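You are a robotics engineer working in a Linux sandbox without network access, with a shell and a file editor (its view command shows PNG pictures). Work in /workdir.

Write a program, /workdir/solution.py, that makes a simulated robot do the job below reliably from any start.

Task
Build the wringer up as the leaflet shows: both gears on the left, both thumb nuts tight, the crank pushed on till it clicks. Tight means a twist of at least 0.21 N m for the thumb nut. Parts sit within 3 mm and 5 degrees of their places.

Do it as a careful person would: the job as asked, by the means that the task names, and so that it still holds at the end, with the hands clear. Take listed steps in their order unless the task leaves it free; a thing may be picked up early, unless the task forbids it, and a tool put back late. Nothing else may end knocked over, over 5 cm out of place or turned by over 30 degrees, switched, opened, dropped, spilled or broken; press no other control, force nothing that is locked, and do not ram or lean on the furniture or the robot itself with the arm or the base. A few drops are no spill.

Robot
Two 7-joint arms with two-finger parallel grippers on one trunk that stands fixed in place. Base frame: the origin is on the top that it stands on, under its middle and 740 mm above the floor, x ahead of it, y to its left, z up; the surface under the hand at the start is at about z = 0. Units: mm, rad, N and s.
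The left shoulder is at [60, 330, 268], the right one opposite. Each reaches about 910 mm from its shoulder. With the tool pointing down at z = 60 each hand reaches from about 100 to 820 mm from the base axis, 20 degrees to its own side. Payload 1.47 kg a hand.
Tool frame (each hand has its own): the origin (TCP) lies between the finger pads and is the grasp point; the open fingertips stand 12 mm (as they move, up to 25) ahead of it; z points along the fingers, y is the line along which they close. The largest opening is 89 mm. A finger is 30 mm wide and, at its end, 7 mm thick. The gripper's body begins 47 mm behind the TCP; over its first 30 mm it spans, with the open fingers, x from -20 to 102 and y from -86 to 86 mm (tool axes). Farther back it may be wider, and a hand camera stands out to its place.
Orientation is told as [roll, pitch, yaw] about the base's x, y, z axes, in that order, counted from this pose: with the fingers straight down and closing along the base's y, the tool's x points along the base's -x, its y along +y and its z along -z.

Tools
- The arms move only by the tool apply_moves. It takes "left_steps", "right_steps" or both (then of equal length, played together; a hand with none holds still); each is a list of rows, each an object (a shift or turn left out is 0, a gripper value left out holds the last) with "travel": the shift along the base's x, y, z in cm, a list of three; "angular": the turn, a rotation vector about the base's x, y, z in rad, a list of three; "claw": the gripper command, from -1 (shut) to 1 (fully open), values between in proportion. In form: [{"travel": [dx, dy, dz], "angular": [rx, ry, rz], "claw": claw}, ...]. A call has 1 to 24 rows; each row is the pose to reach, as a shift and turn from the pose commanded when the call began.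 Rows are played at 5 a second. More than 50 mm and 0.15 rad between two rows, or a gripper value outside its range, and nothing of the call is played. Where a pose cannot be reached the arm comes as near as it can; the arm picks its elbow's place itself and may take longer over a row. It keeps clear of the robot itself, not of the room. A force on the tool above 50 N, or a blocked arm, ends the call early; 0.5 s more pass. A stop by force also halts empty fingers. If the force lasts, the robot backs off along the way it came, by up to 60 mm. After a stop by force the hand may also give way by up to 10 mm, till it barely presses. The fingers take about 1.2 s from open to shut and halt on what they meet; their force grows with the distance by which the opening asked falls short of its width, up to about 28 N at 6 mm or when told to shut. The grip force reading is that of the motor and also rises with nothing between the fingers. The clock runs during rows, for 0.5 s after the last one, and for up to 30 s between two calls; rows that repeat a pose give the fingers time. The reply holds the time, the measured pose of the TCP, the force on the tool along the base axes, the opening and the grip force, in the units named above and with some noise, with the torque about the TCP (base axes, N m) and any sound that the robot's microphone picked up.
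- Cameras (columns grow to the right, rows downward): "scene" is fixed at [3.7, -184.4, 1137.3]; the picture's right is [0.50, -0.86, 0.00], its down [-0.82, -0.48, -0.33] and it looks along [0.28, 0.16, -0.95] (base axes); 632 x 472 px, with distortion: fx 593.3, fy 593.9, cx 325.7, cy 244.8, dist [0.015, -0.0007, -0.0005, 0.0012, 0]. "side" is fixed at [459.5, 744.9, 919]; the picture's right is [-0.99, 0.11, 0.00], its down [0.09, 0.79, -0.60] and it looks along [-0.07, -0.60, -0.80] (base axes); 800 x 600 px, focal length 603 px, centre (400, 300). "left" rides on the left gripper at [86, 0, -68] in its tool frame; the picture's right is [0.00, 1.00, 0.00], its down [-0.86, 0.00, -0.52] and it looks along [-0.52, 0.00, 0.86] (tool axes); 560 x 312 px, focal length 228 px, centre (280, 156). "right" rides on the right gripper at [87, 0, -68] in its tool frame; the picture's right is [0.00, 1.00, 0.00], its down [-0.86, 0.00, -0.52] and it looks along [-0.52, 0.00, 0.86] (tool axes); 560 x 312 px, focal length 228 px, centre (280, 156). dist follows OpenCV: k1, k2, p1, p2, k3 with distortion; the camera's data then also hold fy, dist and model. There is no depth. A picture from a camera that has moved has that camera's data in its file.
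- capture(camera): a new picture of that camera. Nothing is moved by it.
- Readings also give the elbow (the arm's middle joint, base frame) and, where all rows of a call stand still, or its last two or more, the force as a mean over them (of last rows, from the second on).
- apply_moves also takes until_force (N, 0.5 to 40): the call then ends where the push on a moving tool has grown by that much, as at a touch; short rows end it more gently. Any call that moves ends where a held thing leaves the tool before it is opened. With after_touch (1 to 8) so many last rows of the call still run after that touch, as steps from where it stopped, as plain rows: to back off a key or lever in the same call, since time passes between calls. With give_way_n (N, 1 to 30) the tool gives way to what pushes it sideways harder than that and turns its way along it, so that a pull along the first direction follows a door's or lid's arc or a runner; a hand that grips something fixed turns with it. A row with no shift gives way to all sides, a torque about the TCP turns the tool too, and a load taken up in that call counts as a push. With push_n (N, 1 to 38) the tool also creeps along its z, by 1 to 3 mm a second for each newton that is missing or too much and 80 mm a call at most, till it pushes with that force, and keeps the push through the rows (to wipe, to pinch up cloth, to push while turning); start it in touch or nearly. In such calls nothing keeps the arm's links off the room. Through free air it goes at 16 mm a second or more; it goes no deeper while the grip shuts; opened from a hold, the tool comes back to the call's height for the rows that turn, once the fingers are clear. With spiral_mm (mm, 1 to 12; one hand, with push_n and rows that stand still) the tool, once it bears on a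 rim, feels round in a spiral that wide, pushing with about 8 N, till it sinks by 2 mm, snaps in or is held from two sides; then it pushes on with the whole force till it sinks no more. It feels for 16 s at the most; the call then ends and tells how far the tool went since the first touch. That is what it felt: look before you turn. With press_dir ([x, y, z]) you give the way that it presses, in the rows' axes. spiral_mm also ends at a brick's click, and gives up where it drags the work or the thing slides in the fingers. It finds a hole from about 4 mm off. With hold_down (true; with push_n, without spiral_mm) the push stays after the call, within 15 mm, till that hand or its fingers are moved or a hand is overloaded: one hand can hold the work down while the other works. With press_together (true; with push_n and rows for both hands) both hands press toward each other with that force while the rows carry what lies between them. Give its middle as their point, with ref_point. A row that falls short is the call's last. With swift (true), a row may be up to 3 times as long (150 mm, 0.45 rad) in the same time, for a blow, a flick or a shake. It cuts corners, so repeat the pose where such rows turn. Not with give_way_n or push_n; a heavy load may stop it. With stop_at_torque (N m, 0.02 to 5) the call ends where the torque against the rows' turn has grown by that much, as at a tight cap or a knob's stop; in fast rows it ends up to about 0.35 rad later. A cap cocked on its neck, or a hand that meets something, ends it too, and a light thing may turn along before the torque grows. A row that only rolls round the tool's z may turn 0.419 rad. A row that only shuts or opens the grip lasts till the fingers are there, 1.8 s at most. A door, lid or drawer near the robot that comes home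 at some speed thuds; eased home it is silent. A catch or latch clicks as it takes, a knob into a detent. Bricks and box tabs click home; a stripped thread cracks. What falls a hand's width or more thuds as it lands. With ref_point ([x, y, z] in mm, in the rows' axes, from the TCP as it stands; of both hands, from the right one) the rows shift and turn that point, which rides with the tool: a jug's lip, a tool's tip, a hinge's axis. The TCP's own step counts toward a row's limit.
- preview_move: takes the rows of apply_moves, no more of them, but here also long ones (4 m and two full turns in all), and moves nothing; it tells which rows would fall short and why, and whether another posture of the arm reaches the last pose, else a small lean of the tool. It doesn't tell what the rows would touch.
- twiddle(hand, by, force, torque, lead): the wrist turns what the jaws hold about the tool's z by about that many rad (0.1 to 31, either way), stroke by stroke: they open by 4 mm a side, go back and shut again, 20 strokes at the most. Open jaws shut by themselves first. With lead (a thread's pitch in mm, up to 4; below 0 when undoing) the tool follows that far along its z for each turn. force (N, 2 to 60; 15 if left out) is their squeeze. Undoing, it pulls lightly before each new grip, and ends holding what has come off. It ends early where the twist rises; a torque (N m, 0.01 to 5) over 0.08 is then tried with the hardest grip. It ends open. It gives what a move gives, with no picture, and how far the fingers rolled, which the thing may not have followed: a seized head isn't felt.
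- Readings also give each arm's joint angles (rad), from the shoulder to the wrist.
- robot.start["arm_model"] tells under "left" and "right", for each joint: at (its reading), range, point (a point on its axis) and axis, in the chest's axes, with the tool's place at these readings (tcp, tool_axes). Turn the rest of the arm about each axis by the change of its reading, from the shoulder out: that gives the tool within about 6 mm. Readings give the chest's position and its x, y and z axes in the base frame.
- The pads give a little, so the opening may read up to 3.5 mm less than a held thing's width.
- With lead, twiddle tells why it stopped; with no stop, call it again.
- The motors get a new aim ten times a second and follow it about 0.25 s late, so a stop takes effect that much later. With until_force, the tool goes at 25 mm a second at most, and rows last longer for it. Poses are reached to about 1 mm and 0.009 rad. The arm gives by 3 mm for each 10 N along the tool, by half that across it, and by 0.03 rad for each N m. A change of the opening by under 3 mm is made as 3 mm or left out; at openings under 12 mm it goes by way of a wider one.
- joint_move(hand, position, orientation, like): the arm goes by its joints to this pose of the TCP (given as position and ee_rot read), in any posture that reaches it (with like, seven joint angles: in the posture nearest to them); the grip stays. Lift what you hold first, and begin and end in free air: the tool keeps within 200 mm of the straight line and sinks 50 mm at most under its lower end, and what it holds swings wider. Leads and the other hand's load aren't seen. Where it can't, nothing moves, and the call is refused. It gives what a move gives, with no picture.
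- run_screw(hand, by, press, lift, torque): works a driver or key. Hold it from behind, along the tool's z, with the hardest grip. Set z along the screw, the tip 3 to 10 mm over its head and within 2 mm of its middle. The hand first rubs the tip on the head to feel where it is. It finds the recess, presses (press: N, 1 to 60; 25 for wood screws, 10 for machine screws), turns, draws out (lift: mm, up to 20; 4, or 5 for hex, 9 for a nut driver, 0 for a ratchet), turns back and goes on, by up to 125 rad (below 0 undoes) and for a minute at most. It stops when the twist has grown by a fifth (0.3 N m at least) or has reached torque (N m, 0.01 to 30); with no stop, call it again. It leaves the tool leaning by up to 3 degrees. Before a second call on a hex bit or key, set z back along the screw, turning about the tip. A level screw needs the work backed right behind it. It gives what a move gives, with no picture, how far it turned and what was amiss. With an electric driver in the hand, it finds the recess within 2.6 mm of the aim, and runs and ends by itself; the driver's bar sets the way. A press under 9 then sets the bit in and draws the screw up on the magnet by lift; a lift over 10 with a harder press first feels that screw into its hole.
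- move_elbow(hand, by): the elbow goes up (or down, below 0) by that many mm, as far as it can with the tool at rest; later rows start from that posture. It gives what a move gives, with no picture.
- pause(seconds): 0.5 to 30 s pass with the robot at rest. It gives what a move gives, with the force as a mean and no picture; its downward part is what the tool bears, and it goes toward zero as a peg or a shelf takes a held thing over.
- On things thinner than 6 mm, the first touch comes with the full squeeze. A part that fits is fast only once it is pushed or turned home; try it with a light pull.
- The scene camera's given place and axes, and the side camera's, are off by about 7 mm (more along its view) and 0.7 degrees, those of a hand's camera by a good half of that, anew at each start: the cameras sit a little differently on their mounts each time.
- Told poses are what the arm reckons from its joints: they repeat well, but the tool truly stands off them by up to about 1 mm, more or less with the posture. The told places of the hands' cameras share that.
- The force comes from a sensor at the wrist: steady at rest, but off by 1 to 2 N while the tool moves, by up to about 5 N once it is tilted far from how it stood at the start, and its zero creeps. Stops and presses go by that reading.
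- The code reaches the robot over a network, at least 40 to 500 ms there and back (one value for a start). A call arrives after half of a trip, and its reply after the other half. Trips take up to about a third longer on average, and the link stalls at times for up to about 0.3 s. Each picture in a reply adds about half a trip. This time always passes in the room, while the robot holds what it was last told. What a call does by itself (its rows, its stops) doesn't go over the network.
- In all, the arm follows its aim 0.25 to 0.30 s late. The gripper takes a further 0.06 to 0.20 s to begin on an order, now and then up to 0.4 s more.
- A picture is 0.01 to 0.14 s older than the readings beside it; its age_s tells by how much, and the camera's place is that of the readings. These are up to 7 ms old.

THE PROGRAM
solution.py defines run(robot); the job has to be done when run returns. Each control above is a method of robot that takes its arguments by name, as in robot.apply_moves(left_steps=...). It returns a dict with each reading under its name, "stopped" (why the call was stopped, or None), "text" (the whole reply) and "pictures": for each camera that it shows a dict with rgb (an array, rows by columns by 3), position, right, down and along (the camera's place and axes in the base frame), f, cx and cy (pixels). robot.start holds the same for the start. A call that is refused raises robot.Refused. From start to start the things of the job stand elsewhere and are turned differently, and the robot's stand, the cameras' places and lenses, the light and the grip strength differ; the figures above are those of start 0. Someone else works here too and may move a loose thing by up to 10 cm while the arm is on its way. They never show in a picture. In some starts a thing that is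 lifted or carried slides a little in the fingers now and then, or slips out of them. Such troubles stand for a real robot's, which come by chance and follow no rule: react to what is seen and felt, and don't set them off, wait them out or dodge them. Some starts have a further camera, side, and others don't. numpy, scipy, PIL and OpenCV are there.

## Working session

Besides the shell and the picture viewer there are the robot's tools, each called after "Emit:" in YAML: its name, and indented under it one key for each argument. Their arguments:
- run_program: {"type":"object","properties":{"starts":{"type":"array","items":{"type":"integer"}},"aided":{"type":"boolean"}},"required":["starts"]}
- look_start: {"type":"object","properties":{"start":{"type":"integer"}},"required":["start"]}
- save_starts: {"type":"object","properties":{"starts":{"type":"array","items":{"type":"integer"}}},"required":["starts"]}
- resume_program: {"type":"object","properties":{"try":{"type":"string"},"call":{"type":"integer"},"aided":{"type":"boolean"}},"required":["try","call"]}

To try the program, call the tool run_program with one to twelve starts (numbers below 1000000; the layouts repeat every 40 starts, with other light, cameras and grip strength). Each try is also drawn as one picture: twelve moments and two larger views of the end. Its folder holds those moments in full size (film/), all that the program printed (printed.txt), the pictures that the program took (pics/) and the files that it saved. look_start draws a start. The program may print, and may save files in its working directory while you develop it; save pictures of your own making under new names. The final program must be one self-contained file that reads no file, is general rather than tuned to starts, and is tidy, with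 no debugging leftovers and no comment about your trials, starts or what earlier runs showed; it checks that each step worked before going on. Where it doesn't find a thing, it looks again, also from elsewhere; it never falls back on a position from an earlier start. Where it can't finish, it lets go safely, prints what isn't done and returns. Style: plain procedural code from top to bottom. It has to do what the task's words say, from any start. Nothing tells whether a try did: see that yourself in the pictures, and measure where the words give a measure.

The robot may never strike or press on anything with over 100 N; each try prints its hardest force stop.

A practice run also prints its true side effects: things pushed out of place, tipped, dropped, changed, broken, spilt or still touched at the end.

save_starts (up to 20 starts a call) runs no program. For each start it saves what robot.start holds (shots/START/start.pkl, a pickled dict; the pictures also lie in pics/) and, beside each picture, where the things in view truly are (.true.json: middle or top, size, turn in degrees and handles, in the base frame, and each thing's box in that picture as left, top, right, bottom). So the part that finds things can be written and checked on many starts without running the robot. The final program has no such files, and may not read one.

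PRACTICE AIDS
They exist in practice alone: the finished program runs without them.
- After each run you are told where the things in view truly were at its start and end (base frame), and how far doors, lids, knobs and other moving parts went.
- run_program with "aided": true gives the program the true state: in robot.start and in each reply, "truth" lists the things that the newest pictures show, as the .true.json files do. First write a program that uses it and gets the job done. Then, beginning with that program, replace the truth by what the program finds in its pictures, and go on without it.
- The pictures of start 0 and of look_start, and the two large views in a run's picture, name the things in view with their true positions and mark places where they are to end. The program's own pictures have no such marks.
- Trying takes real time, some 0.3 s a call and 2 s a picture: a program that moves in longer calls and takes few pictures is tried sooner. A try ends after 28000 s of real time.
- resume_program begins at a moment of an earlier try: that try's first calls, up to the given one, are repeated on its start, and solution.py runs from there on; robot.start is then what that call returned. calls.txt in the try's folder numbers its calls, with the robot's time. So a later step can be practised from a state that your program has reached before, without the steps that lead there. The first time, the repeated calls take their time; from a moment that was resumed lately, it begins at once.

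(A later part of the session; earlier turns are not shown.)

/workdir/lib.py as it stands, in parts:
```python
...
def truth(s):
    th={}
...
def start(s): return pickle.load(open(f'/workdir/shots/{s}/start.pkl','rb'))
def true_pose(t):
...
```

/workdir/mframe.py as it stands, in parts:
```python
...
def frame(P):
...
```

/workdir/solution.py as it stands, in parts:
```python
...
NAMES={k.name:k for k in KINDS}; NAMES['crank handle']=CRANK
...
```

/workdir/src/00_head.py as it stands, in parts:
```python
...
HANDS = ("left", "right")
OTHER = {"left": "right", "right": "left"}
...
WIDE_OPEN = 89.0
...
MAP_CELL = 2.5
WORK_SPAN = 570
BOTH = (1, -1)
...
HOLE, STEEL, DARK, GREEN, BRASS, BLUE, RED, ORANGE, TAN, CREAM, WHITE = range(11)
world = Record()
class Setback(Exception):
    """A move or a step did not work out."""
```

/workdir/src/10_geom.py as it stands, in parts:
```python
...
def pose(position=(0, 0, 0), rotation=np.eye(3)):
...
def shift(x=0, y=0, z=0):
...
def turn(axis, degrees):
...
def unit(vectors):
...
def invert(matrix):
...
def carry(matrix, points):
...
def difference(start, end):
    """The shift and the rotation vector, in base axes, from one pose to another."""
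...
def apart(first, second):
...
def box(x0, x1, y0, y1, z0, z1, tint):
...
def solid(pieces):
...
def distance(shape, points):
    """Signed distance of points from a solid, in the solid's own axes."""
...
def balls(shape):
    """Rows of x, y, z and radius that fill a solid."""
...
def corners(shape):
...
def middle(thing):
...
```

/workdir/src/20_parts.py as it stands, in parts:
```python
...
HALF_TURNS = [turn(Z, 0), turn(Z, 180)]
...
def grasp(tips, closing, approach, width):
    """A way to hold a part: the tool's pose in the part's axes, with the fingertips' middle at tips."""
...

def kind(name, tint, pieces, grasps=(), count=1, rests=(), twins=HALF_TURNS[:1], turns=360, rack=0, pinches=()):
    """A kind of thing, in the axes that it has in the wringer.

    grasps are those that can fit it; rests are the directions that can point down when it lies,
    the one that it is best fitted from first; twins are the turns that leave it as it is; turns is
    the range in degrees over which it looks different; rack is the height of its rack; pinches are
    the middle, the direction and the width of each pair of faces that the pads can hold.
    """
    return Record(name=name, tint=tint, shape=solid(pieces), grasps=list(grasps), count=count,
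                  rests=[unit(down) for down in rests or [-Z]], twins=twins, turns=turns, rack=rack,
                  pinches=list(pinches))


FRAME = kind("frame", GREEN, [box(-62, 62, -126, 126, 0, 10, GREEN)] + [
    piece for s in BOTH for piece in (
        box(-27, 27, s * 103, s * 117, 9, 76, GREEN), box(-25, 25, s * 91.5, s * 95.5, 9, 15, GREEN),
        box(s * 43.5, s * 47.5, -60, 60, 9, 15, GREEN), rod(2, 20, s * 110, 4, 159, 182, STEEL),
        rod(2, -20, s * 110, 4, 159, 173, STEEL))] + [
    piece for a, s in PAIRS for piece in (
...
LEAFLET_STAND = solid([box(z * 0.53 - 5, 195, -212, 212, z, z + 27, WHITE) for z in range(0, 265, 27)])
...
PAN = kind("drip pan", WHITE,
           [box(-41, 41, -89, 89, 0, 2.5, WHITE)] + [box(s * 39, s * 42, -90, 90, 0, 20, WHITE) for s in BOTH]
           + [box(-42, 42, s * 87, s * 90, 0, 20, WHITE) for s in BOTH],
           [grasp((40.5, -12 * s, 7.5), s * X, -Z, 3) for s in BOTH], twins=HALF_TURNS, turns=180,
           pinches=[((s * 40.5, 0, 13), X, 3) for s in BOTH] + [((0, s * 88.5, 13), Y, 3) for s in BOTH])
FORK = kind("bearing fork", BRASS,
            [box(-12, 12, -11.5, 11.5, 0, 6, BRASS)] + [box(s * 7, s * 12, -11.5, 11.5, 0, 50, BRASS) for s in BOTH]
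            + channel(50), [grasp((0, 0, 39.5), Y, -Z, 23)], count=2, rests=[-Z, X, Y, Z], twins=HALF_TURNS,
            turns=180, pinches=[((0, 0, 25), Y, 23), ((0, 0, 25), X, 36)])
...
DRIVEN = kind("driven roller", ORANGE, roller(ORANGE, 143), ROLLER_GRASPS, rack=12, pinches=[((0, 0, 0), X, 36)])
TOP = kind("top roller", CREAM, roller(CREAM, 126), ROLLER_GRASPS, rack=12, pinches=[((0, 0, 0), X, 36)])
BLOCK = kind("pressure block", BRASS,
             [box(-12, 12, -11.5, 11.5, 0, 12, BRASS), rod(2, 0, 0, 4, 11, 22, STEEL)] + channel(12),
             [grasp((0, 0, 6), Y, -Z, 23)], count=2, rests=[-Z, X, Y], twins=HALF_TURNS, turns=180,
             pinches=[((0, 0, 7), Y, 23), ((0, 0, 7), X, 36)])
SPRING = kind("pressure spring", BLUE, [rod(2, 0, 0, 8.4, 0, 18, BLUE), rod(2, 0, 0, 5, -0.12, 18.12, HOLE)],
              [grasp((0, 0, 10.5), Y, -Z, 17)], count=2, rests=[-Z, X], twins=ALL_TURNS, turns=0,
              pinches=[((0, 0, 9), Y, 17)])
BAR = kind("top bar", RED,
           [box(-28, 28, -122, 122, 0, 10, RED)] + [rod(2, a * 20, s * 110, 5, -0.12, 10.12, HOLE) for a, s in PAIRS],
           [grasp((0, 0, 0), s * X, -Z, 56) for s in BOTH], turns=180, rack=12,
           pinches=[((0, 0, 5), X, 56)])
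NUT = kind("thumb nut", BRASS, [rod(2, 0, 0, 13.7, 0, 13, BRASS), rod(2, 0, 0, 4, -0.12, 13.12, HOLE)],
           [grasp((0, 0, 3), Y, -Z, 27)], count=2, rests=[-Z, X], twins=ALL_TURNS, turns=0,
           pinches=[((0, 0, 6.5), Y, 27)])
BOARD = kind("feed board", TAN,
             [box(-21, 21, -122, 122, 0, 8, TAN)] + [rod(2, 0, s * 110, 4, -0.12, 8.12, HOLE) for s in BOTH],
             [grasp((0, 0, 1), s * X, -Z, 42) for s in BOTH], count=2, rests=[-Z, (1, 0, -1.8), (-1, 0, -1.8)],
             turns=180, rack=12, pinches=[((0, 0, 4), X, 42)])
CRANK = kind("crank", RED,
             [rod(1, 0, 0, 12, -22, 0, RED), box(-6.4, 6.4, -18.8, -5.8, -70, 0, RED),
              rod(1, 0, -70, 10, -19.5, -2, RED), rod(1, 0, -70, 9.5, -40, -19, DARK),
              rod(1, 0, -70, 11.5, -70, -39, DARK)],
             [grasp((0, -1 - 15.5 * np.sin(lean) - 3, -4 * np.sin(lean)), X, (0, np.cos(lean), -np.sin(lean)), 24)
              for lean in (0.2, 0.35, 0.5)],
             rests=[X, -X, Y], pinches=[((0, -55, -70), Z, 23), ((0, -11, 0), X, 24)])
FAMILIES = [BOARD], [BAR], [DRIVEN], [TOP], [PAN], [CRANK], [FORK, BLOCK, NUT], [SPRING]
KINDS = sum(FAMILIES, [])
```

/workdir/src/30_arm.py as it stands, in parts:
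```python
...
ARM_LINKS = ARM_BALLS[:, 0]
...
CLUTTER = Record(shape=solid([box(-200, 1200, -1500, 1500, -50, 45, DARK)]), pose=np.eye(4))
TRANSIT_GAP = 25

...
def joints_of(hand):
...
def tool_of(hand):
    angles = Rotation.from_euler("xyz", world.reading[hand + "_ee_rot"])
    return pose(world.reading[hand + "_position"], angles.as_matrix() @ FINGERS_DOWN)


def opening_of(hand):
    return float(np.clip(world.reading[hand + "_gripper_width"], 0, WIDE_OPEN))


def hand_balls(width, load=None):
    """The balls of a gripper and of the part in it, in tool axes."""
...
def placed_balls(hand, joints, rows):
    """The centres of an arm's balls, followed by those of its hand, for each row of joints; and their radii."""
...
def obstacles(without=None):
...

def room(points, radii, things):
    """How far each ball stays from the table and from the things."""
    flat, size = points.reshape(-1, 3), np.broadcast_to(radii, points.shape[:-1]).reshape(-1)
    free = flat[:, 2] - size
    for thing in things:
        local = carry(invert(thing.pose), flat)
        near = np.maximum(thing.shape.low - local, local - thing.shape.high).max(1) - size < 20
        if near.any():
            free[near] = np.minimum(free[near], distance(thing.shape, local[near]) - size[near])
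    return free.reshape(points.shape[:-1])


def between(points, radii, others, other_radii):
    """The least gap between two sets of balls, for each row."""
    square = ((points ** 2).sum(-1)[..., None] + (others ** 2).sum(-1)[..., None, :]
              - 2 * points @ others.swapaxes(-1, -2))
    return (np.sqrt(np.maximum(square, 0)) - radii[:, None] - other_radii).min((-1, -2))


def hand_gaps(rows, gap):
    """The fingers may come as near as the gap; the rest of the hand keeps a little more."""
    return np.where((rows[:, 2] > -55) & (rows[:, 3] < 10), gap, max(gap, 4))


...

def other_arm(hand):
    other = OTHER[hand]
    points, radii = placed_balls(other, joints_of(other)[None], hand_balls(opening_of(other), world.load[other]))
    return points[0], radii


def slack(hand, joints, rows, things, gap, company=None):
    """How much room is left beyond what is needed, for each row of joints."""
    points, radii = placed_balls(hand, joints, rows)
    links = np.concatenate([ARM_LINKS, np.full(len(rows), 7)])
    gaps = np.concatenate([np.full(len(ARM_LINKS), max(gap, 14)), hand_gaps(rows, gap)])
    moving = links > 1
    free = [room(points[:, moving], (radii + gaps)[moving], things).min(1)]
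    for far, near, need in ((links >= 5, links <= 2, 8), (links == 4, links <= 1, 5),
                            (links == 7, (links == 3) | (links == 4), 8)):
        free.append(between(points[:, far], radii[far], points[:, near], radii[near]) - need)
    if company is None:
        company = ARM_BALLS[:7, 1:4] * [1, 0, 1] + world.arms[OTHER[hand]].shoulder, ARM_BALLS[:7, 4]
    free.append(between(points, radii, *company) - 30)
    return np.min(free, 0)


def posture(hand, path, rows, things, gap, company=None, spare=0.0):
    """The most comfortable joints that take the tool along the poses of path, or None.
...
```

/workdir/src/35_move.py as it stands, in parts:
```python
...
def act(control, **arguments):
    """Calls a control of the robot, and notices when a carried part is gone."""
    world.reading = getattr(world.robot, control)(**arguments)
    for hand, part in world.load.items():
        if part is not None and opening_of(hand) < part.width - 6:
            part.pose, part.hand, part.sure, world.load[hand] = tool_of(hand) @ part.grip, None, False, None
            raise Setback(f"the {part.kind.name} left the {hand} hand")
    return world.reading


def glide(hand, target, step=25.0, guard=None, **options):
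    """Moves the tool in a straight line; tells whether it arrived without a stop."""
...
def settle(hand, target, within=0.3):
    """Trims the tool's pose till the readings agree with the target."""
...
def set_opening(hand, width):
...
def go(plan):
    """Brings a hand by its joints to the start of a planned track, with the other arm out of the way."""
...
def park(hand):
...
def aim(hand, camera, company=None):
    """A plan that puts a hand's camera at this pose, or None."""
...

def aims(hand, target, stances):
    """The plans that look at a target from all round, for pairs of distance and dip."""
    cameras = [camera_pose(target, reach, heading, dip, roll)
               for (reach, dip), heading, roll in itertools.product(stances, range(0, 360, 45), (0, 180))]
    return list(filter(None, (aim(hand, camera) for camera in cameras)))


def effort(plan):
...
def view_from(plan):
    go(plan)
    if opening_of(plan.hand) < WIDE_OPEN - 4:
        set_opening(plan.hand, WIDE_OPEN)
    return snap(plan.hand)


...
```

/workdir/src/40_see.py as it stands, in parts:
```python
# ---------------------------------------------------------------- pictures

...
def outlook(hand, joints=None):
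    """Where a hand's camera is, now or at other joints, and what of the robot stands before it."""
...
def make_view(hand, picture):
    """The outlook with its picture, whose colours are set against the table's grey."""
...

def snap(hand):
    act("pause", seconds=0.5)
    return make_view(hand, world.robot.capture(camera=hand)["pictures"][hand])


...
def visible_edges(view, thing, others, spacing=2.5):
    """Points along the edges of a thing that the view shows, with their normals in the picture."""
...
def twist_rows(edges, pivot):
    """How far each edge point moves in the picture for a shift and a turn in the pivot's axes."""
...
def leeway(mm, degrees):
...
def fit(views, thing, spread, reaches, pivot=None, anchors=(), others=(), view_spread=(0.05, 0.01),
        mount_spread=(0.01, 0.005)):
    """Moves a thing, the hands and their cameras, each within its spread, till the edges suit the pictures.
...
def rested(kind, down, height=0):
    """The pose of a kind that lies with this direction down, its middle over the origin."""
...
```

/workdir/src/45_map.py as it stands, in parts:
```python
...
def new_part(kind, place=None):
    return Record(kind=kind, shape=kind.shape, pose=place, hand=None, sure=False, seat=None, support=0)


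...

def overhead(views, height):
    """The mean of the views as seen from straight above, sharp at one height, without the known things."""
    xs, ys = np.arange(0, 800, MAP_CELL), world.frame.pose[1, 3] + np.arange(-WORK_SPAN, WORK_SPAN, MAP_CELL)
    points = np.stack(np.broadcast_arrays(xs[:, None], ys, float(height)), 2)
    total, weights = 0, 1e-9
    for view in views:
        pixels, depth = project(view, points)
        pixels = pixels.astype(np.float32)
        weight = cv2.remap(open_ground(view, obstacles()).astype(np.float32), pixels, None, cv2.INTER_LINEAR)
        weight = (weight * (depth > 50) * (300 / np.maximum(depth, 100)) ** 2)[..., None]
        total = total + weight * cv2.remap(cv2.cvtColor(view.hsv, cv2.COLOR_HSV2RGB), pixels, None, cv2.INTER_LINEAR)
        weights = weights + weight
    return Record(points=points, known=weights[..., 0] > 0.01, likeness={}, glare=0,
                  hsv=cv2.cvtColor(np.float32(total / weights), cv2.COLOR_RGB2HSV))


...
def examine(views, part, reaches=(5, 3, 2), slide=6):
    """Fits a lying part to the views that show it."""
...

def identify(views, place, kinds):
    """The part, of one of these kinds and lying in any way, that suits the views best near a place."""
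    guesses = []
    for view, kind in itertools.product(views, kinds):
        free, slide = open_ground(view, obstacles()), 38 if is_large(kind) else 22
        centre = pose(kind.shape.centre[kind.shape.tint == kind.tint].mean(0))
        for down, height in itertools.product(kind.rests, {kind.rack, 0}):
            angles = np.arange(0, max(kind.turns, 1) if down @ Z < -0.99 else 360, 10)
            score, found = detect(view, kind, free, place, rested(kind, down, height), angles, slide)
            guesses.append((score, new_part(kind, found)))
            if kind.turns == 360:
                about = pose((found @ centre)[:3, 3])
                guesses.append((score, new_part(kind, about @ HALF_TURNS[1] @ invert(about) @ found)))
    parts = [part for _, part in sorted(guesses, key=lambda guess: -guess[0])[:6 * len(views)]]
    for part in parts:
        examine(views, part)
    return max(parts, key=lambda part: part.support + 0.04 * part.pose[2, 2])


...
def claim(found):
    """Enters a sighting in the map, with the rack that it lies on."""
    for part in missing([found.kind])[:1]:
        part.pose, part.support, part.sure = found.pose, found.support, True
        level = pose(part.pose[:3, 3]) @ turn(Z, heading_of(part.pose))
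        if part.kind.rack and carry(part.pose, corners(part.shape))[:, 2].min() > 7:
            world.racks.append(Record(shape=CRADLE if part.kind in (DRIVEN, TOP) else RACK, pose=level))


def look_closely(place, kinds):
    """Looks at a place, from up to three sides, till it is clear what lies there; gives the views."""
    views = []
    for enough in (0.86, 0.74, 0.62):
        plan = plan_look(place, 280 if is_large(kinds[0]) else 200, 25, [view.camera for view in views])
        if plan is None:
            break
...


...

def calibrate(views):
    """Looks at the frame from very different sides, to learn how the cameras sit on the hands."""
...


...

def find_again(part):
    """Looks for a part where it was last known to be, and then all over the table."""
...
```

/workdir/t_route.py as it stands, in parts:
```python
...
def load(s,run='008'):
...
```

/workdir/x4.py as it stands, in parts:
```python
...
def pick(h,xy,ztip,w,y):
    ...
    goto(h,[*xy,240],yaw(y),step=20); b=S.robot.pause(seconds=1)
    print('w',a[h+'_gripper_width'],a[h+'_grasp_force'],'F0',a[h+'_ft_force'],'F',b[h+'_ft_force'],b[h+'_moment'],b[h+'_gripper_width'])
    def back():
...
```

```bash
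cd /workdir; python3 - <<'E'
s=open('src/30_arm.py').read()
a=s.index('def room(');b=s.index('def between(')
s=s[:a]+'''def room(points, radii, things, gap=0.0):
    """How far each ball stays from the table and, beyond the gap, from the things."""
    flat, size = points.reshape(-1, 3), np.broadcast_to(radii, points.shape[:-1]).reshape(-1)
    free, size = flat[:, 2] - size, size + gap
    for thing in things:
        local = carry(invert(thing.pose), flat)
        near = np.maximum(thing.shape.low - local, local - thing.shape.high).max(1) - size < 20
        if near.any():
            free[near] = np.minimum(free[near], distance(thing.shape, local[near]) - size[near])
    return free.reshape(points.shape[:-1])


'''+s[b:]
a=s.index('def hand_gaps(');b=s.index('def other_arm(')
s=s[:a]+'''def hand_margins(rows):
    """The fingers may come very near to things; the rest of the hand keeps a little more."""
    return np.where((rows[:, 2] > -55) & (rows[:, 3] < 10), 0.4, 3.5)


def hand_fits(tools, rows, things, gap):
    points = np.array([carry(tool, rows[:, :3]) for tool in tools])
    return room(points, rows[:, 3] + hand_margins(rows), things, gap).min() >= 0


'''+s[b:]
s=s.replace('''    gaps = np.concatenate([np.full(len(ARM_LINKS), max(gap, 14)), hand_gaps(rows, gap)])
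''','''    margins = np.concatenate([np.full(len(ARM_LINKS), 14), hand_margins(rows)])
''').replace("(radii + gaps)[moving], things).min(1)]","(radii + margins)[moving], things, gap).min(1)]").replace("TRANSIT_GAP = 25","TRANSIT_GAP = 20")
open('src/30_arm.py','w').write(s)
s=open('src/35_move.py').read()
s=s.replace("def aims(hand, target, stances):","def aims(hand, target, stances, company=None):").replace("(aim(hand, camera) for camera in cameras)","(aim(hand, camera, company) for camera in cameras)")
s=s.replace('''            part.pose, part.hand, part.sure, world.load[hand] = tool_of(hand) @ part.grip, None, False, None
            raise Setback(f"the {part.kind.name} left the {hand} hand")
    return world.reading
''','''            let_go(part, sure=False)
            raise Setback(f"the {part.kind.name} left the {hand} hand")
    return world.reading


def let_go(part, sure):
    """Enters in the map that a part is no longer held."""
    world.load[part.hand] = None
    part.pose, part.hand, part.sure = tool_of(part.hand) @ part.grip, None, sure
''')
s=s.replace("return snap(plan.hand)","return snap(plan.hand)[0]")
open('src/35_move.py','w').write(s)
s=open('src/40_see.py').read()
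s=s.replace('''def snap(hand):
    act("pause", seconds=0.5)
    return make_view(hand, world.robot.capture(camera=hand)["pictures"][hand])''','''def snap(*hands):
    act("pause", seconds=0.5)
    return [make_view(hand, world.robot.capture(camera=hand)["pictures"][hand]) for hand in hands]''')
open('src/40_see.py','w').write(s)
s=open('src/45_map.py').read()
s=s.replace('''        part.pose, part.support, part.sure = found.pose, found.support, True
''','''        part.pose, part.support, part.sure = found.pose, found.support, True
        if part.kind.turns == 180 and part.pose[1, 1] < 0:
            part.pose = part.pose @ HALF_TURNS[1]
''').replace("hand=None, sure=False, seat=None, support=0)","hand=None, sure=False, fitted=False, support=0)")
open('src/45_map.py','w').write(s)
s=open('src/20_parts.py').read()
s=s.replace('''    grasps are those that can fit it; rests are the directions that can point down when it lies,
    the one that it is best fitted from first; twins''','''    grasps are those that can fit it; rests are the directions that can point down when it lies,
    from the usual one on, and ready is the one that it is fitted from; twins''')
s=s.replace("rack=0, pinches=()):","rack=0,\n         pinches=(), ready=-Z):").replace("pinches=list(pinches))","pinches=list(pinches), ready=ready)")
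s=s.replace("rests=[X, -X, Y], pinches","rests=[X, -X, Y], ready=Y, pinches")
s+='''

def step(name, kind, seat, clear, entry, way=Z, release=None, push=10):
    """A step of the leaflet, in the frame's axes.

    The part is let go at release, which is its seat unless told. It comes there along the way, first
    stopping so many mm off to be clear of the frame, and again just before its entry.
    """
    return Record(name=name, kind=kind, seat=seat, release=seat if release is None else release, way=way,
                  stops=(clear, (clear + entry) / 2, entry, entry / 2, 0), push=push)


SIDES = (("left", 110), ("right", -110))
BOARD_LEAN = 21
STEPS = [
    step("drip pan", PAN, shift(0, 0, 10), 205, 12),
    *(step(f"{side} bearing fork", FORK, shift(0, y, 76), 135, 90) for side, y in SIDES),
    step("driven roller", DRIVEN, shift(0, 0, 88), 135, 52),
    step("top roller", TOP, shift(0, 0, 124), 100, 16),
    *(step(f"{side} pressure block", BLOCK, shift(0, y, 130), 73, 28, release=shift(0, y, 138)) for side, y in SIDES),
    *(step(f"{side} spring", SPRING, shift(0, y, 142), 70, 22) for side, y in SIDES),
    step("top bar", BAR, shift(0, 0, 160), 52, 28),
    *(step(f"{side} thumb nut", NUT, shift(20, y, 170), 32, 6, release=shift(20, y, 182), push=5) for side, y in SIDES),
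    *(step(f"{side} feed board", BOARD, shift(s * 58, 0, 88), 130, 12, turn(Y, s * BOARD_LEAN)[:3, 2],
           shift(s * 58, 0, 100) @ turn(Y, s * BOARD_LEAN) @ shift(z=-3.5), 6)
      for side, s in (("near", -1), ("far", 1))),
    step("crank", CRANK, shift(0, -124, 88), 70, 26, -Y, push=38)]
'''
open('src/20_parts.py','w').write(s)
E
cat > src/50_hold.py <<'E'


# ---------------------------------------------------------------- taking and putting down

def way_down(tool):
    """The poses by which the tool comes down to a grasp."""
    way = unit(Z - tool[:3, 2])
    return [pose(way / way[2] * height) @ tool for height in (85, 40, 15, 0)]


def reaches(hand, hold, part, lies):
    """The plans that bring the open hand round a part, for each of the poses in which it might lie."""
    things, plans = obstacles(part) + world.racks + world.unknown, []
    for lie in lies:
        for spare, gap, price in ((16, 5, 0), (11, 1.5, 1), (8, 0, 3)):
            path, rows = way_down(lie @ hold.pose), hand_balls(hold.width + spare)
            if hand_fits(path, rows, things, gap):
                plan = posture(hand, path, rows, things, gap)
                if plan:
                    plans.append(Record(**vars(plan) | {"cost": plan.cost + price}, hold=hold,
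                                        opening=hold.width + spare, twin=invert(lies[0]) @ lie))
                    break
    return plans


def fittings(hand, hold, step, part):
    """The plans that bring a part, so held, to its place in the wringer."""
    plans = []
    for twin in step.kind.twins:
        path = [tool_at(step, twin, invert(hold.pose), stop) for stop in step.stops]
        plan = posture(hand, path, hand_balls(hold.width + 7), obstacles(part) + world.unknown, 0,
                       spare=1.2 if step.kind is NUT else 0)
        if plan:
            plans.append(Record(**vars(plan), twin=twin))
    return plans


def tool_at(step, twin, grip, stop):
    """Where the tool is when the part in it is so many mm short of its release."""
    return world.frame.pose @ pose(step.way * stop) @ step.release @ twin @ invert(grip)


def best_pair(firsts, seconds):
    """The cost of the two plans that go best together, and those plans; or None."""
    pairs = [(first.cost + second.cost + 0.25 * np.abs(first.track[0] - second.track[0]).max(), first, second)
             for first in firsts for second in seconds]
    return min(pairs, key=lambda pair: pair[0], default=None)


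def plan_transfer(part, lie, offers):
    """The best way to take a part that lies so and to fit it with the same grip, or None."""
    if lie[:3, :3] @ part.kind.ready @ -Z < 0.96:
        return None
    lies = [lie @ twin for twin in part.kind.twins]
    pairs = [best_pair(reaches(hand, hold, part, lies), plans) for hand, hold, plans in offers]
    return min(filter(None, pairs), key=lambda pair: pair[0], default=None)


def go_in(plan):
    """Moves to the start of a plan whose path leads in among things, and notes the way out."""
    go(plan)
    world.way_out[plan.hand] = plan.path


def come_out(hand):
    """Leaves by the way that the hand came in."""
    path, world.way_out[hand] = world.way_out[hand], None
    if path:
        way = unit(path[0][:3, 3] - path[-1][:3, 3])
        left = (path[0][:3, 3] - tool_of(hand)[:3, 3]) @ way
        if left > 30:
            glide(hand, pose(way * 25) @ tool_of(hand), 8, guard=25)
        if left > 3:
            glide(hand, pose(way * ((path[0][:3, 3] - tool_of(hand)[:3, 3]) @ way)) @ tool_of(hand), 14)


def pick_up(part, plan):
    hand, hold, expected = plan.hand, plan.hold, part.pose
    set_opening(hand, plan.opening)
    go_in(plan)
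    examine(snap(hand), part, (8, 5, 3, 2))
    if part.support < 0.6 or apart(part.pose, expected) > 8:
        part.pose, part.sure = expected, False
        raise Setback(f"the {part.kind.name} is not where it was")
    tool = part.pose @ plan.twin @ hold.pose
    for stop in way_down(tool)[1::2]:
        arrived = glide(hand, stop, 10, guard=7)
    if not arrived:
        if apart(tool_of(hand), tool) > 3:
            part.sure = False
            raise Setback(f"the fingers met something on their way to the {part.kind.name}")
        glide(hand, shift(z=0.7) @ tool_of(hand))
    set_opening(hand, 0)
    if not hold.width - 4.5 < opening_of(hand) < hold.width + 3:
        part.sure = False
        set_opening(hand, plan.opening)
        raise Setback(f"the {part.kind.name} was not caught")
    world.load[hand], part.hand, part.width = part, hand, opening_of(hand)
    part.grip = shift(z=(tool[:3, 3] - tool_of(hand)[:3, 3]) @ tool[:3, 2]) @ invert(hold.pose)
    come_out(hand)


def put_down(part, plan):
    hand = part.hand
    go_in(plan)
    glide(hand, plan.path[2], 10, guard=6)
    glide(hand, shift(z=-2) @ plan.path[-1], 3, guard=3)
    let_go(part, sure=False)
    set_opening(hand, plan.opening)
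    come_out(hand)
    look_closely(middle(part), [part.kind])


def loose_holds(part):
    """Ways to take a part as it lies, only to move it, the most upright first."""
    for lean, twin, (centre, closing, width) in itertools.product(
            (0, 20, -20, 35, -35, 50, -50, 65, -65), part.kind.twins[:6], part.kind.pinches):
        centre, closing = carry(part.pose @ twin, np.array(centre)), (part.pose @ twin)[:3, :3] @ closing
        if abs(closing[2]) < 0.6:
            level, angle = unit(closing * [1, 1, 0]), np.radians(abs(lean))
            back = np.cross(level, Z) * (-1 if lean < 0 else 1)
            corner = centre * [1, 1, 0] + back * 15.5 * (1 - abs(lean) / 45) + Z * max(centre[2] - 10, 2)
            tips = corner - 15.5 * (np.cos(angle) * back - np.sin(angle) * Z)
            for side in BOTH:
                hold = grasp(tips, side * level, -np.cos(angle) * Z - np.sin(angle) * back, width)
                if hand_fits([hold.pose], hand_balls(width + 11), [part], -0.5):
                    yield Record(pose=invert(part.pose) @ hold.pose, width=width)


def free_lies(part, resting):
    """Poses on the open table, near the part and the frame, for a part that rests so."""
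    inner = cv2.erode(np.uint8(world.table), np.ones((41, 41), np.uint8), borderValue=0) > 0
    spots = map_cells(0)[::14, ::14][inner[::14, ::14]]
    things, rows = obstacles(part) + world.racks + world.unknown, balls(part.shape)
    spots = spots[(room(spots + 30 * Z, 0, things, 45) > 0) & (spots[:, 0] > 150)]
    order = np.linalg.norm(spots - middle(part), axis=1) + np.linalg.norm(spots - middle(world.frame), axis=1)
    for spot, angle in itertools.product(spots[np.argsort(order)[:40]], range(0, 360, 45)):
        lie = pose(spot) @ turn(Z, angle) @ resting
        if room(carry(shift(z=0.6) @ lie, rows[:, :3]), rows[:, 3], things, 25).min() > 0:
            yield lie


def plan_put(part, picks, offers):
    """Of the picks, one after which the part can be put down ready for fitting; with that plan, or None."""
    kind, down = part.kind, part.pose[2, :3] * -1
    for resting in (rested(kind, kind.ready), rested(kind, down)):
        for lie in free_lies(part, resting):
            pairs = (best_pair([pick], reaches(pick.hand, pick.hold, part, [lie])) for pick in picks)
            pair = next(filter(None, pairs), None)
            ready = lie @ invert(resting) @ rested(kind, kind.ready)
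            if pair and plan_transfer(part, ready, offers):
                return pair
    return None


def relay(part, offers):
    """Moves or turns a part that can't be fitted from where it lies."""
    picks = (plan for hold in loose_holds(part) for hand in HANDS for plan in reaches(hand, hold, part, [part.pose]))
    pair = plan_put(part, list(itertools.islice(picks, 12)), offers)
    if pair is None:
        part.sure = False
        raise Setback(f"the {part.kind.name} can't be taken where it lies")
    pick_up(part, pair[1])
    put_down(part, pair[2])
E
cat > src/60_fit.py <<'E'


# ---------------------------------------------------------------- fitting parts to the wringer

GRIP_LEEWAY = leeway((3, 0.7, 3), (1, 5, 1))
SLIPS = [shift(), shift(z=5), shift(x=5), shift(x=-5), turn(Y, 9), turn(Y, -9)]


def near_frame(without):
    return [part for part in world.parts if part.fitted and part is not without] + [world.leaflet]


def measure_grip(part, hands):
    """Measures how the part sits in the fingers, as seen against the frame."""
    views, tool = snap(*hands), tool_of(part.hand)
    results = []
    for slip in SLIPS:
        part.pose = tool @ slip @ part.grip
        results.append(fit(views, part, GRIP_LEEWAY, (7, 4, 3, 2), tool, [world.frame], near_frame(part), (0.7, 0.1),
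                           (0.3, 0.03)))
        if results[-1].support > 0.7:
            break
    best = max(results, key=lambda result: result.support)
    part.support = best.support
    if best.support > 0.35:
        part.pose, part.grip = best.pose, invert(tool) @ best.pose


def information(view, part, pivot):
    edges = visible_edges(view, part, [world.frame, *near_frame(part)])
    rows = twist_rows(edges, pivot)
    return rows.T * (edges.weight * edges.contour * np.where(edges.tint == STEEL, 0.3, 1)) @ rows


def post_watcher(part, plan):
    """Brings the other hand's camera to where it adds most to what the holding hand's camera sees."""
    hand, tool = part.hand, tool_of(part.hand)
    part.pose = tool @ part.grip
    points, radii = placed_balls(hand, np.vstack([plan.track, joints_of(hand)]), hand_balls(part.width + 10, part))
    company = points.reshape(-1, 3), np.tile(radii + 5, len(points))
    known = np.diag(GRIP_LEEWAY ** -2) + 0.3 * information(outlook(hand), part, tool)
    levers = np.array([np.hstack([np.eye(3), np.cross(corner, np.eye(3))])
                       for corner in carry(part.grip, corners(part.shape))])
    stances = itertools.product((165, 220, 300, 420), (12, 30, 50))
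    plans = aims(OTHER[hand], middle(part), list(stances), company)
    for watch in plans:
        doubt = np.linalg.inv(known + information(outlook(watch.hand, watch.track[0]), part, tool))
        watch.cost = 0.1 * effort(watch) + 0.5 * np.log(np.einsum("nij,jk,nik->", levers, doubt, levers))
    if not plans:
        return [hand]
    set_opening(OTHER[hand], WIDE_OPEN)
    go(min(plans, key=lambda watch: watch.cost))
    return [OTHER[hand], hand]


def line_up(part, step, twin, hands):
    """Measures and corrects till the part stands in line before its entry."""
    for _ in range(3):
        measure_grip(part, hands)
        target = tool_at(step, twin, part.grip, step.stops[2])
        error = np.linalg.norm(carry(target @ part.grip, corners(part.shape)) - carry(part.pose, corners(part.shape)),
                               axis=1).max()
        settle(part.hand, target)
        if error < 1.5:
            return


def insert(part, step, plan):
    """Takes a held part to its release, under a force guard; gives the hands that watched."""
    hand, twin = part.hand, plan.twin
    go_in(plan)
    measure_grip(part, [hand])
    glide(hand, tool_at(step, twin, part.grip, step.stops[0]), 10, guard=8)
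    if not glide(hand, tool_at(step, twin, part.grip, step.stops[2]), 10, guard=8):
        raise Setback(f"the {step.name} touched before its entry")
    hands = post_watcher(part, plan)
    way = world.frame.pose[:3, :3] @ step.way
    for attempt in range(4):
        line_up(part, step, twin, hands)
        overshoot = 2 if step.kind is not BLOCK else 0
        glide(hand, tool_at(step, twin, part.grip, -overshoot), 5, guard=step.push)
        short = (tool_of(hand) - tool_at(step, twin, part.grip, 0))[:3, 3] @ way
        if short < 2:
            return hands
        glide(hand, tool_at(step, twin, part.grip, step.stops[2]), 8, guard=25)
    raise Setback(f"the {step.name} did not go in")


def tighten(hand):
    for _ in range(8):
        reply = act("twiddle", hand=hand, by=20.0, lead=1.25, torque=0.3)
        if "twist" in reply["text"]:
            return


def inspect(part, step, hands):
    """How far a part that was let go sits from its seat, in mm and degrees, and the support for that."""
    views, seat = snap(*hands), world.frame.pose @ step.seat
    results = []
    for lift in (0, 5, 10):
        part.pose = pose(step.way * lift) @ seat
        results.append(fit(views, part, leeway(2, 3), (4, 3, 2), None, [world.frame], near_frame(part), (0.7, 0.1),
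                           (0.3, 0.03)))
    best = max(results, key=lambda result: result.support)
    part.pose, part.support = best.pose, best.support
    travel, spin = difference(seat, best.pose)
    return travel, np.degrees(spin)


def fetch(step):
    """Takes up a part for a step, so that it can be fitted; gives it and the plan for fitting it."""
    spares = [part for part in world.parts if part.kind is step.kind and not part.fitted]
    offers = [(hand, hold, plans) for hand in HANDS for hold in step.kind.grasps
              if (plans := fittings(hand, hold, step, None))]
    for _ in range(3):
        if not any(part.sure for part in spares):
            find_again(spares[0])
        found = [part for part in spares if part.sure]
        choices = [(*pair, part) for part in found if (pair := plan_transfer(part, part.pose, offers))]
        if choices:
            _, pick, plan, part = min(choices, key=lambda choice: choice[0])
            pick_up(part, pick)
            return part, plan
        relay(found[0], offers)
    raise Setback(f"the {step.name} could not be brought to hand")


def do_step(step):
    part, plan = fetch(step)
    hand = part.hand
    hands = insert(part, step, plan)
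    width = part.width
    let_go(part, sure=True)
    part.fitted = True
    if step.kind is NUT:
        tighten(hand)
    set_opening(hand, width + 8)
    come_out(hand)
    inspect(part, step, hands)
    part.pose = world.frame.pose @ step.seat
E
cat > src/70_run.py <<'E'


def build(steps):
    for step in list(steps):
        for _ in range(5):
            try:
                do_step(step)
                steps.remove(step)
                break
            except Setback as trouble:
                print(f"{step.name}: {trouble}")
                if any(world.load.values()):
                    return
                for hand in HANDS:
                    come_out(hand)
        else:
            return


def run(robot):
    wake_up(robot)
    steps = list(STEPS)
    map_table()
    build(steps)
    for hand in HANDS:
        park(hand)
E
python3 - <<'E'
s=open('/workdir/src/45_map.py').read()
s=s.replace('''def overhead(views, height):
    """The mean of the views as seen from straight above, sharp at one height, without the known things."""
    xs, ys = np.arange(0, 800, MAP_CELL), world.frame.pose[1, 3] + np.arange(-WORK_SPAN, WORK_SPAN, MAP_CELL)
    points = np.stack(np.broadcast_arrays(xs[:, None], ys, float(height)), 2)
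    total, weights = 0, 1e-9
''','''def map_cells(height):
    xs, ys = np.arange(0, 800, MAP_CELL), world.frame.pose[1, 3] + np.arange(-WORK_SPAN, WORK_SPAN, MAP_CELL)
    return np.stack(np.broadcast_arrays(xs[:, None], ys, float(height)), 2)


def overhead(views, height):
    """The mean of the views as seen from straight above, sharp at one height, without the known things."""
    points, total, weights = map_cells(height), 0, 1e-9
''')
open('/workdir/src/45_map.py','w').write(s)
E
cat > dev.py <<'E'


# ======== development only
import pickle, time, traceback, base64, zlib, io, sys
RESUME = None
_log = open('log.txt', 'w'); _shots = []; _n = [0]
np.set_printoptions(suppress=True, precision=1, linewidth=200)
def say(*a):
    _log.write(f"[{_n[0]} {world.reading['time']:.0f}] " + ' '.join(str(x) for x in a) + '\n'); _log.flush()
def rv(m): return np.r_[m[:3, 3], np.degrees(Rotation.from_matrix(m[:3, :3]).as_rotvec())]
class Spy:
    def __init__(s, r): s.r, s.start, s.Refused = r, r.start, r.Refused
    def __getattr__(s, name):
        def call(**k):
            try: r = getattr(s.r, name)(**k)
            except s.r.Refused as e:
                say('REFUSED', name, k.get('hand'), str(e)[:300]); raise
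            _n[0] += 1
            if name == 'capture':
                h = k['camera']; _shots.append((_n[0], h, {**r['pictures'][h], 'rgb': cv2.imencode('.png', r['pictures'][h]['rgb'])[1]}, {a: b for a, b in world.reading.items() if a not in ('pictures', 'text')}, r.get('truth')))
            else:
                extra = [l for l in r['text'].split('\n') if not l.startswith(('time:', 'left_', 'right_', 'chest'))]
                if r['stopped'] or extra:
                    h = k.get('hand') or ('left' if 'left_steps' in k else 'right')
                    say('  ', name, h, r[h + '_position'], r[h + '_ft_force'], r[h + '_gripper_width'], '|', ' / '.join(extra)[:400] or r['stopped'])
            return r
        return call
class _P(pickle.Pickler):
    def persistent_id(s, o):
        for i, k in enumerate(KINDS + [FRAME]):
            if o is k: return ('k', i)
            if o is k.shape: return ('s', i)
class _U(pickle.Unpickler):
    def persistent_load(s, p): k = (KINDS + [FRAME])[p[1]]; return k if p[0] == 'k' else k.shape
def _state():
    f = io.BytesIO(); _P(f).dump({k: v for k, v in vars(world).items() if k not in ('robot', 'reading')}); return zlib.compress(f.getvalue())
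def _restore(b): vars(world).update(_U(io.BytesIO(zlib.decompress(b))).load())
_marks = []
def _wrap(name, after, before=None):
    f = globals()[name]
    def g(*a, **k):
        t = time.process_time(); m = before(*a, **k) if before else None
        if name in ('measure_grip', 'inspect', 'pick_up', 'look_closely', 'find_again'): _marks.append((name, _n[0], _state()))
        r = f(*a, **k); x = after(r, m, *a, **k)
        if x is not None: say(name, x, f'cpu {time.process_time() - t:.1f}')
        return r
    globals()[name] = g
def _step_start(step):
    say('=====', step.name); open(f'ck_{STEPS.index(step):02d}_{_n[0]}.bin', 'wb').write(_state())
_wrap('do_step', lambda r, m, s: 'ok', _step_start)
_wrap('identify', lambda r, m, v, p, k: f'{len(v)} views at {p[:2]}: {r.kind.name} {r.support:.2f} {middle(r)} up {r.pose[2, :3]}')
_wrap('calibrate', lambda r, m, v: f"{rv(world.frame.pose)} {rv(world.mounts['left'])} {rv(world.mounts['right'])}")
_wrap('pick_up', lambda r, m, p, plan: f'{p.kind.name} {plan.hand} sup {p.support:.2f} moved {(p.pose - m)[:3, 3]} width {p.width} cost {plan.cost:.1f} lean {np.degrees(np.arccos(-plan.path[0][2, 2])):.0f}', lambda p, plan: p.pose)
_wrap('put_down', lambda r, m, p, plan: f'{p.kind.name} at {plan.path[-1][:3, 3]}')
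_wrap('measure_grip', lambda r, m, p, h: f'{len(h)} sup {p.support:.2f} change {rv(invert(m) @ p.grip)} at {rv(invert(world.frame.pose) @ p.pose)}', lambda p, h: p.grip)
_wrap('post_watcher', lambda r, m, p, plan: f'{r} cam {(outlook(r[0]).camera[:3, 3] - middle(p)).round()}')
_wrap('inspect', lambda r, m, p, s, h: f'{r} sup {p.support:.2f}')
_wrap('insert', lambda r, m, p, s, plan: f'at {rv(invert(world.frame.pose) @ tool_of(p.hand) @ p.grip)} F {world.reading[p.hand + "_ft_force"]}')
_wrap('plan_put', lambda r, m, *a: f'{len(a[1])} picks -> {r is not None}')
_wrap('route', lambda r, m, *a: 'none' if r is None else None)
_wrap('find_again', lambda r, m, p: p.kind.name)
_print = print
def print(*a): say('PRINT', *a); _print(*a)
_run = run
def run(robot):
    global wake_up, map_table
    t = time.time(); world.reading = robot.start
    if RESUME:
        def wake_up(r):
            _restore(base64.b64decode(RESUME[2])); world.robot = r; _n[0] = RESUME[1]; del STEPS[:RESUME[0]]
            world.reading = r.pause(seconds=0.5)
        def map_table(): pass
    try: _run(Spy(robot))
    except BaseException: say(traceback.format_exc()); _print(traceback.format_exc()[-600:])
    say('END real', round(time.time() - t), 'cpu', round(time.process_time()))
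    pickle.dump((_shots, _marks), open('shots.pkl', 'wb'))
E
./build.sh dev.py
cat > t_plan.py <<'E'
from t_ortho import *
def scene(s):
    st=start(s); wake_up(Record(start=st)); th=truth(s)
    lf=next(t for t in th if t['name']=='leaflet'); dr=next(t for t in th if t['name']=='driven roller')
    x,y=round(dr['centre'][0]+90,-1),round(dr['centre'][1]-311,-1)
    world.frame=Record(shape=FRAME.shape,pose=shift(x,y)); world.leaflet=Record(shape=LEAFLET_STAND,pose=true_pose(lf))
    world.fixtures+=[world.frame,world.leaflet]; world.unknown=[Record(shape=solid([box(220,1200,y+q*WORK_SPAN,y+q*2000,0,270,DARK) for q in BOTH]),pose=np.eye(4))]
    c=map_cells(0); world.table=(c[...,0]<700)&(c[...,1]>y-490)
    world.parts=[new_part(k) for k in KINDS for _ in range(k.count)]
    for t in th:
        if t['name'] in NAMES:
            p=true_pose(t)
            if t['name']=='feed board' and t.get('tilt',0)>15: p=pose(t['centre'])@turn(Y,-t['tilt'])@shift(z=-4)
            claim(new_part(NAMES[t['name']],p))
if __name__=='__main__':
  for s in map(int,sys.argv[1:]):
    scene(s); out=[]; t0=time.time()
    for st in STEPS:
        spares=[p for p in world.parts if p.kind is st.kind and not p.fitted and p.sure]
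        if not spares: out.append('?'); continue
        offers=[(h,hold,pl) for h in HANDS for hold in st.kind.grasps if (pl:=fittings(h,hold,st,None))]
        ch=[(*pr,p) for p in spares if (pr:=plan_transfer(p,p.pose,offers))]
        if ch: c,a,b,p=min(ch,key=lambda c:c[0]); out.append(f'{a.hand[0]}{c:.1f}')
        elif not offers: p=spares[0]; out.append(f'NOOFFER({st.name})')
        else:
            p=spares[0]; t1=time.time(); picks=list(itertools.islice((pl for hold in loose_holds(p) for h in HANDS for pl in reaches(h,hold,p,[p.pose])),12)); pr=plan_put(p,picks,offers)
            out.append(f'R{len(picks)}{"ok" if pr else "FAIL("+st.name+")"}{time.time()-t1:.0f}s'+(f'/{np.degrees(np.arccos(-pr[1].path[0][2,2])):.0f}/{np.degrees(np.arccos(-pr[2].path[0][2,2])):.0f}' if pr else ''))
        p.fitted=True; p.pose=world.frame.pose@st.seat
    print(s,world.frame.pose[:2,3],' '.join(out),round(time.time()-t0),flush=True)
E
timeout 500 python3 t_plan.py 0 3 10 27 > o1.txt 2>&1 & timeout 500 python3 t_plan.py 1 2 4 5 > o2.txt 2>&1; wait; cat o1.txt o2.txt
```

```text
1667 solution.py
0 [340.  50.] l0.6 l0.4 r0.4 l2.9 l1.0 r0.6 r0.5 l0.4 l0.5 r0.6 l0.5 r3.7 NOOFFER(near feed board) NOOFFER(far feed board) R3FAIL(crank)5s 16
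3 [ 290. -100.] r0.7 l0.8 R12ok3s/20/20 r0.6 r0.6 r0.7 r3.1 l0.5 l0.6 r0.6 r2.5 r3.3 NOOFFER(near feed board) NOOFFER(far feed board) R3ok4s/20/20 12
Traceback (most recent call last):
  File "/workdir/t_plan.py", line 17, in <module>
    scene(s); out=[]; t0=time.time()
    ~~~~~^^^
  File "/workdir/t_plan.py", line 4, in scene
    lf=next(t for t in th if t['name']=='leaflet'); dr=next(t for t in th if t['name']=='driven roller')
StopIteration
1 [340.  50.] r0.6 l0.6 r1.4 l2.9 l1.0 l0.6 R12ok6s/20/20 l0.4 R12ok1s/20/20 r0.6 l0.4 l0.4 NOOFFER(near feed board) NOOFFER(far feed board) R3ok6s/20/20 18
Traceback (most recent call last):
  File "/workdir/t_plan.py", line 17, in <module>
    scene(s); out=[]; t0=time.time()
    ~~~~~^^^
  File "/workdir/t_plan.py", line 4, in scene
    lf=next(t for t in th if t['name']=='leaflet'); dr=next(t for t in th if t['name']=='driven roller')
StopIteration
```

```bash
cd /workdir; cat > t_x.py <<'E'
from t_plan import *
scene(0)
for st in STEPS[:-3]:
    p=next(p for p in world.parts if p.kind is st.kind and not p.fitted); p.fitted=p.sure=True; p.pose=world.frame.pose@st.seat
for lean in (18,21,24,27,30):
  for tip in (1,3,4):
    s=1; st=step('b',BOARD,shift(58,0,88),130,12,turn(Y,s*lean)[:3,2],shift(s*58,0,100)@turn(Y,s*lean)@shift(z=-3.5))
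    hold=grasp((0,0,tip),X,-Z,42); out=[]
    for w in (42,45,49):
        rows=hand_balls(w); pts=np.array([carry(tool_at(st,np.eye(4),invert(hold.pose),d),rows[:,:3]) for d in (30,20,12,6,0)])
        f=room(pts,rows[:,3],obstacles()); i=np.unravel_index(f.argmin(),f.shape); out.append((f.min().round(1),rows[i[1]].round()))
    print(lean,tip,*out)
p=next(p for p in world.parts if p.kind is CRANK); print(p.pose)
for h in loose_holds(p):
    t=p.pose@h.pose; print(h.width,t[:3,3],t[:3,2],'cam',t[:3,0],[len(reaches(a,h,p,[p.pose])) for a in HANDS], hand_fits([shift(300,-400)@rested(CRANK,Y)@h.pose],hand_balls(34),[],0))
E
python3 t_x.py | sed 's/np.float64//g; s/array//g'
```

```text
18 1 ((-4.6), ([  0., -47., -37.,   8.])) ((-5.7), ([  0., -48., -38.,   8.])) ((-5.9), ([  0., -50., -38.,   8.]))
18 3 ((-3.5), ([  0., -47., -37.,   8.])) ((-4.1), ([  0., -48., -38.,   8.])) ((-3.9), ([  0., -50., -38.,   8.]))
18 4 ((-2.7), ([  0., -47., -37.,   8.])) ((-3.2), ([  0., -48., -38.,   8.])) ((-2.9), ([  0., -50., -38.,   8.]))
21 1 ((-0.8), ([  0., -47., -37.,   8.])) ((-1.7), ([  0., -48., -38.,   8.])) ((-2.5), ([  0., -50., -38.,   8.]))
21 3 ((0.5), ([  0., -47., -37.,   8.])) ((-0.2), ([  0., -48., -38.,   8.])) ((-0.7), ([  0., -50., -38.,   8.]))
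21 4 ((1.2), ([  0., -47., -37.,   8.])) ((0.6), ([  0., -48., -38.,   8.])) ((0.2), ([  0., -50., -38.,   8.]))
24 1 ((3.2), ([  0., -47., -37.,   8.])) ((2.2), ([  0., -48., -38.,   8.])) ((1.4), ([  0., -50., -38.,   8.]))
24 3 ((4.5), ([  0., -47., -37.,   8.])) ((3.7), ([  0., -48., -38.,   8.])) ((3.1), ([  0., -50., -38.,   8.]))
24 4 ((5.2), ([  0., -47., -37.,   8.])) ((4.5), ([  0., -48., -38.,   8.])) ((3.9), ([  0., -50., -38.,   8.]))
27 1 ((7.1), ([  0., -47., -37.,   8.])) ((6.2), ([  0., -48., -38.,   8.])) ((5.3), ([  0., -50., -38.,   8.]))
27 3 ((8.4), ([  0., -47., -37.,   8.])) ((7.7), ([  0., -48., -38.,   8.])) ((7.0), ([  0., -50., -38.,   8.]))
27 4 ((9.2), ([  0., -47., -37.,   8.])) ((8.5), ([  0., -48., -38.,   8.])) ((7.8), ([  0., -50., -38.,   8.]))
30 1 ((11.0), ([  0., -47., -37.,   8.])) ((10.2), ([  0., -48., -38.,   8.])) ((9.3), ([  0., -50., -38.,   8.]))
30 3 ((12.4), ([  0., -47., -37.,   8.])) ((11.7), ([  0., -48., -38.,   8.])) ((10.9), ([  0., -50., -38.,   8.]))
30 4 ((13.2), ([  0., -47., -37.,   8.])) ((12.5), ([  0., -48., -38.,   8.])) ((11.8), ([  0., -50., -38.,   8.]))
[[  0.     0.17  -0.98 560.61]
 [ -0.     0.98   0.17 431.55]
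 [  1.     0.     0.    12.  ]
 [  0.     0.     0.     1.  ]]
23 [620.   365.23  26.94] [ 0.  0. -1.] cam [-0.17 -0.98  0.  ] [0, 0] False
23 [620.   365.23  26.94] [ 0.  0. -1.] cam [0.17 0.98 0.  ] [0, 0] False
23 [620.44 367.76  30.74] [-0.06 -0.34 -0.94] cam [-0.16 -0.93  0.34] [0, 0] False
23 [620.44 367.76  30.74] [-0.06 -0.34 -0.94] cam [ 0.16  0.93 -0.34] [1, 0] False
23 [619.55 362.69  30.74] [ 0.06  0.34 -0.94] cam [-0.16 -0.93 -0.34] [0, 0] True
23 [619.55 362.69  30.74] [ 0.06  0.34 -0.94] cam [0.16 0.93 0.34] [0, 0] False
23 [620.87 370.2   31.32] [-0.1  -0.56 -0.82] cam [-0.14 -0.81  0.57] [1, 0] False
23 [620.87 370.2   31.32] [-0.1  -0.56 -0.82] cam [ 0.14  0.81 -0.57] [1, 0] False
23 [619.12 360.25  31.32] [ 0.1   0.56 -0.82] cam [-0.14 -0.81 -0.57] [0, 0] True
23 [619.12 360.25  31.32] [ 0.1   0.56 -0.82] cam [0.14 0.81 0.57] [0, 0] True
23 [621.28 372.54  29.91] [-0.13 -0.75 -0.64] cam [-0.11 -0.63  0.77] [0, 0] False
23 [618.71 357.92  29.91] [ 0.13  0.75 -0.64] cam [0.11 0.63 0.77] [0, 0] True
23 [621.59 374.25  26.59] [-0.16 -0.89 -0.42] cam [-0.07 -0.42  0.91] [0, 0] False
23 [618.4  356.2   26.59] [ 0.16  0.89 -0.42] cam [0.07 0.42 0.91] [0, 0] True
```

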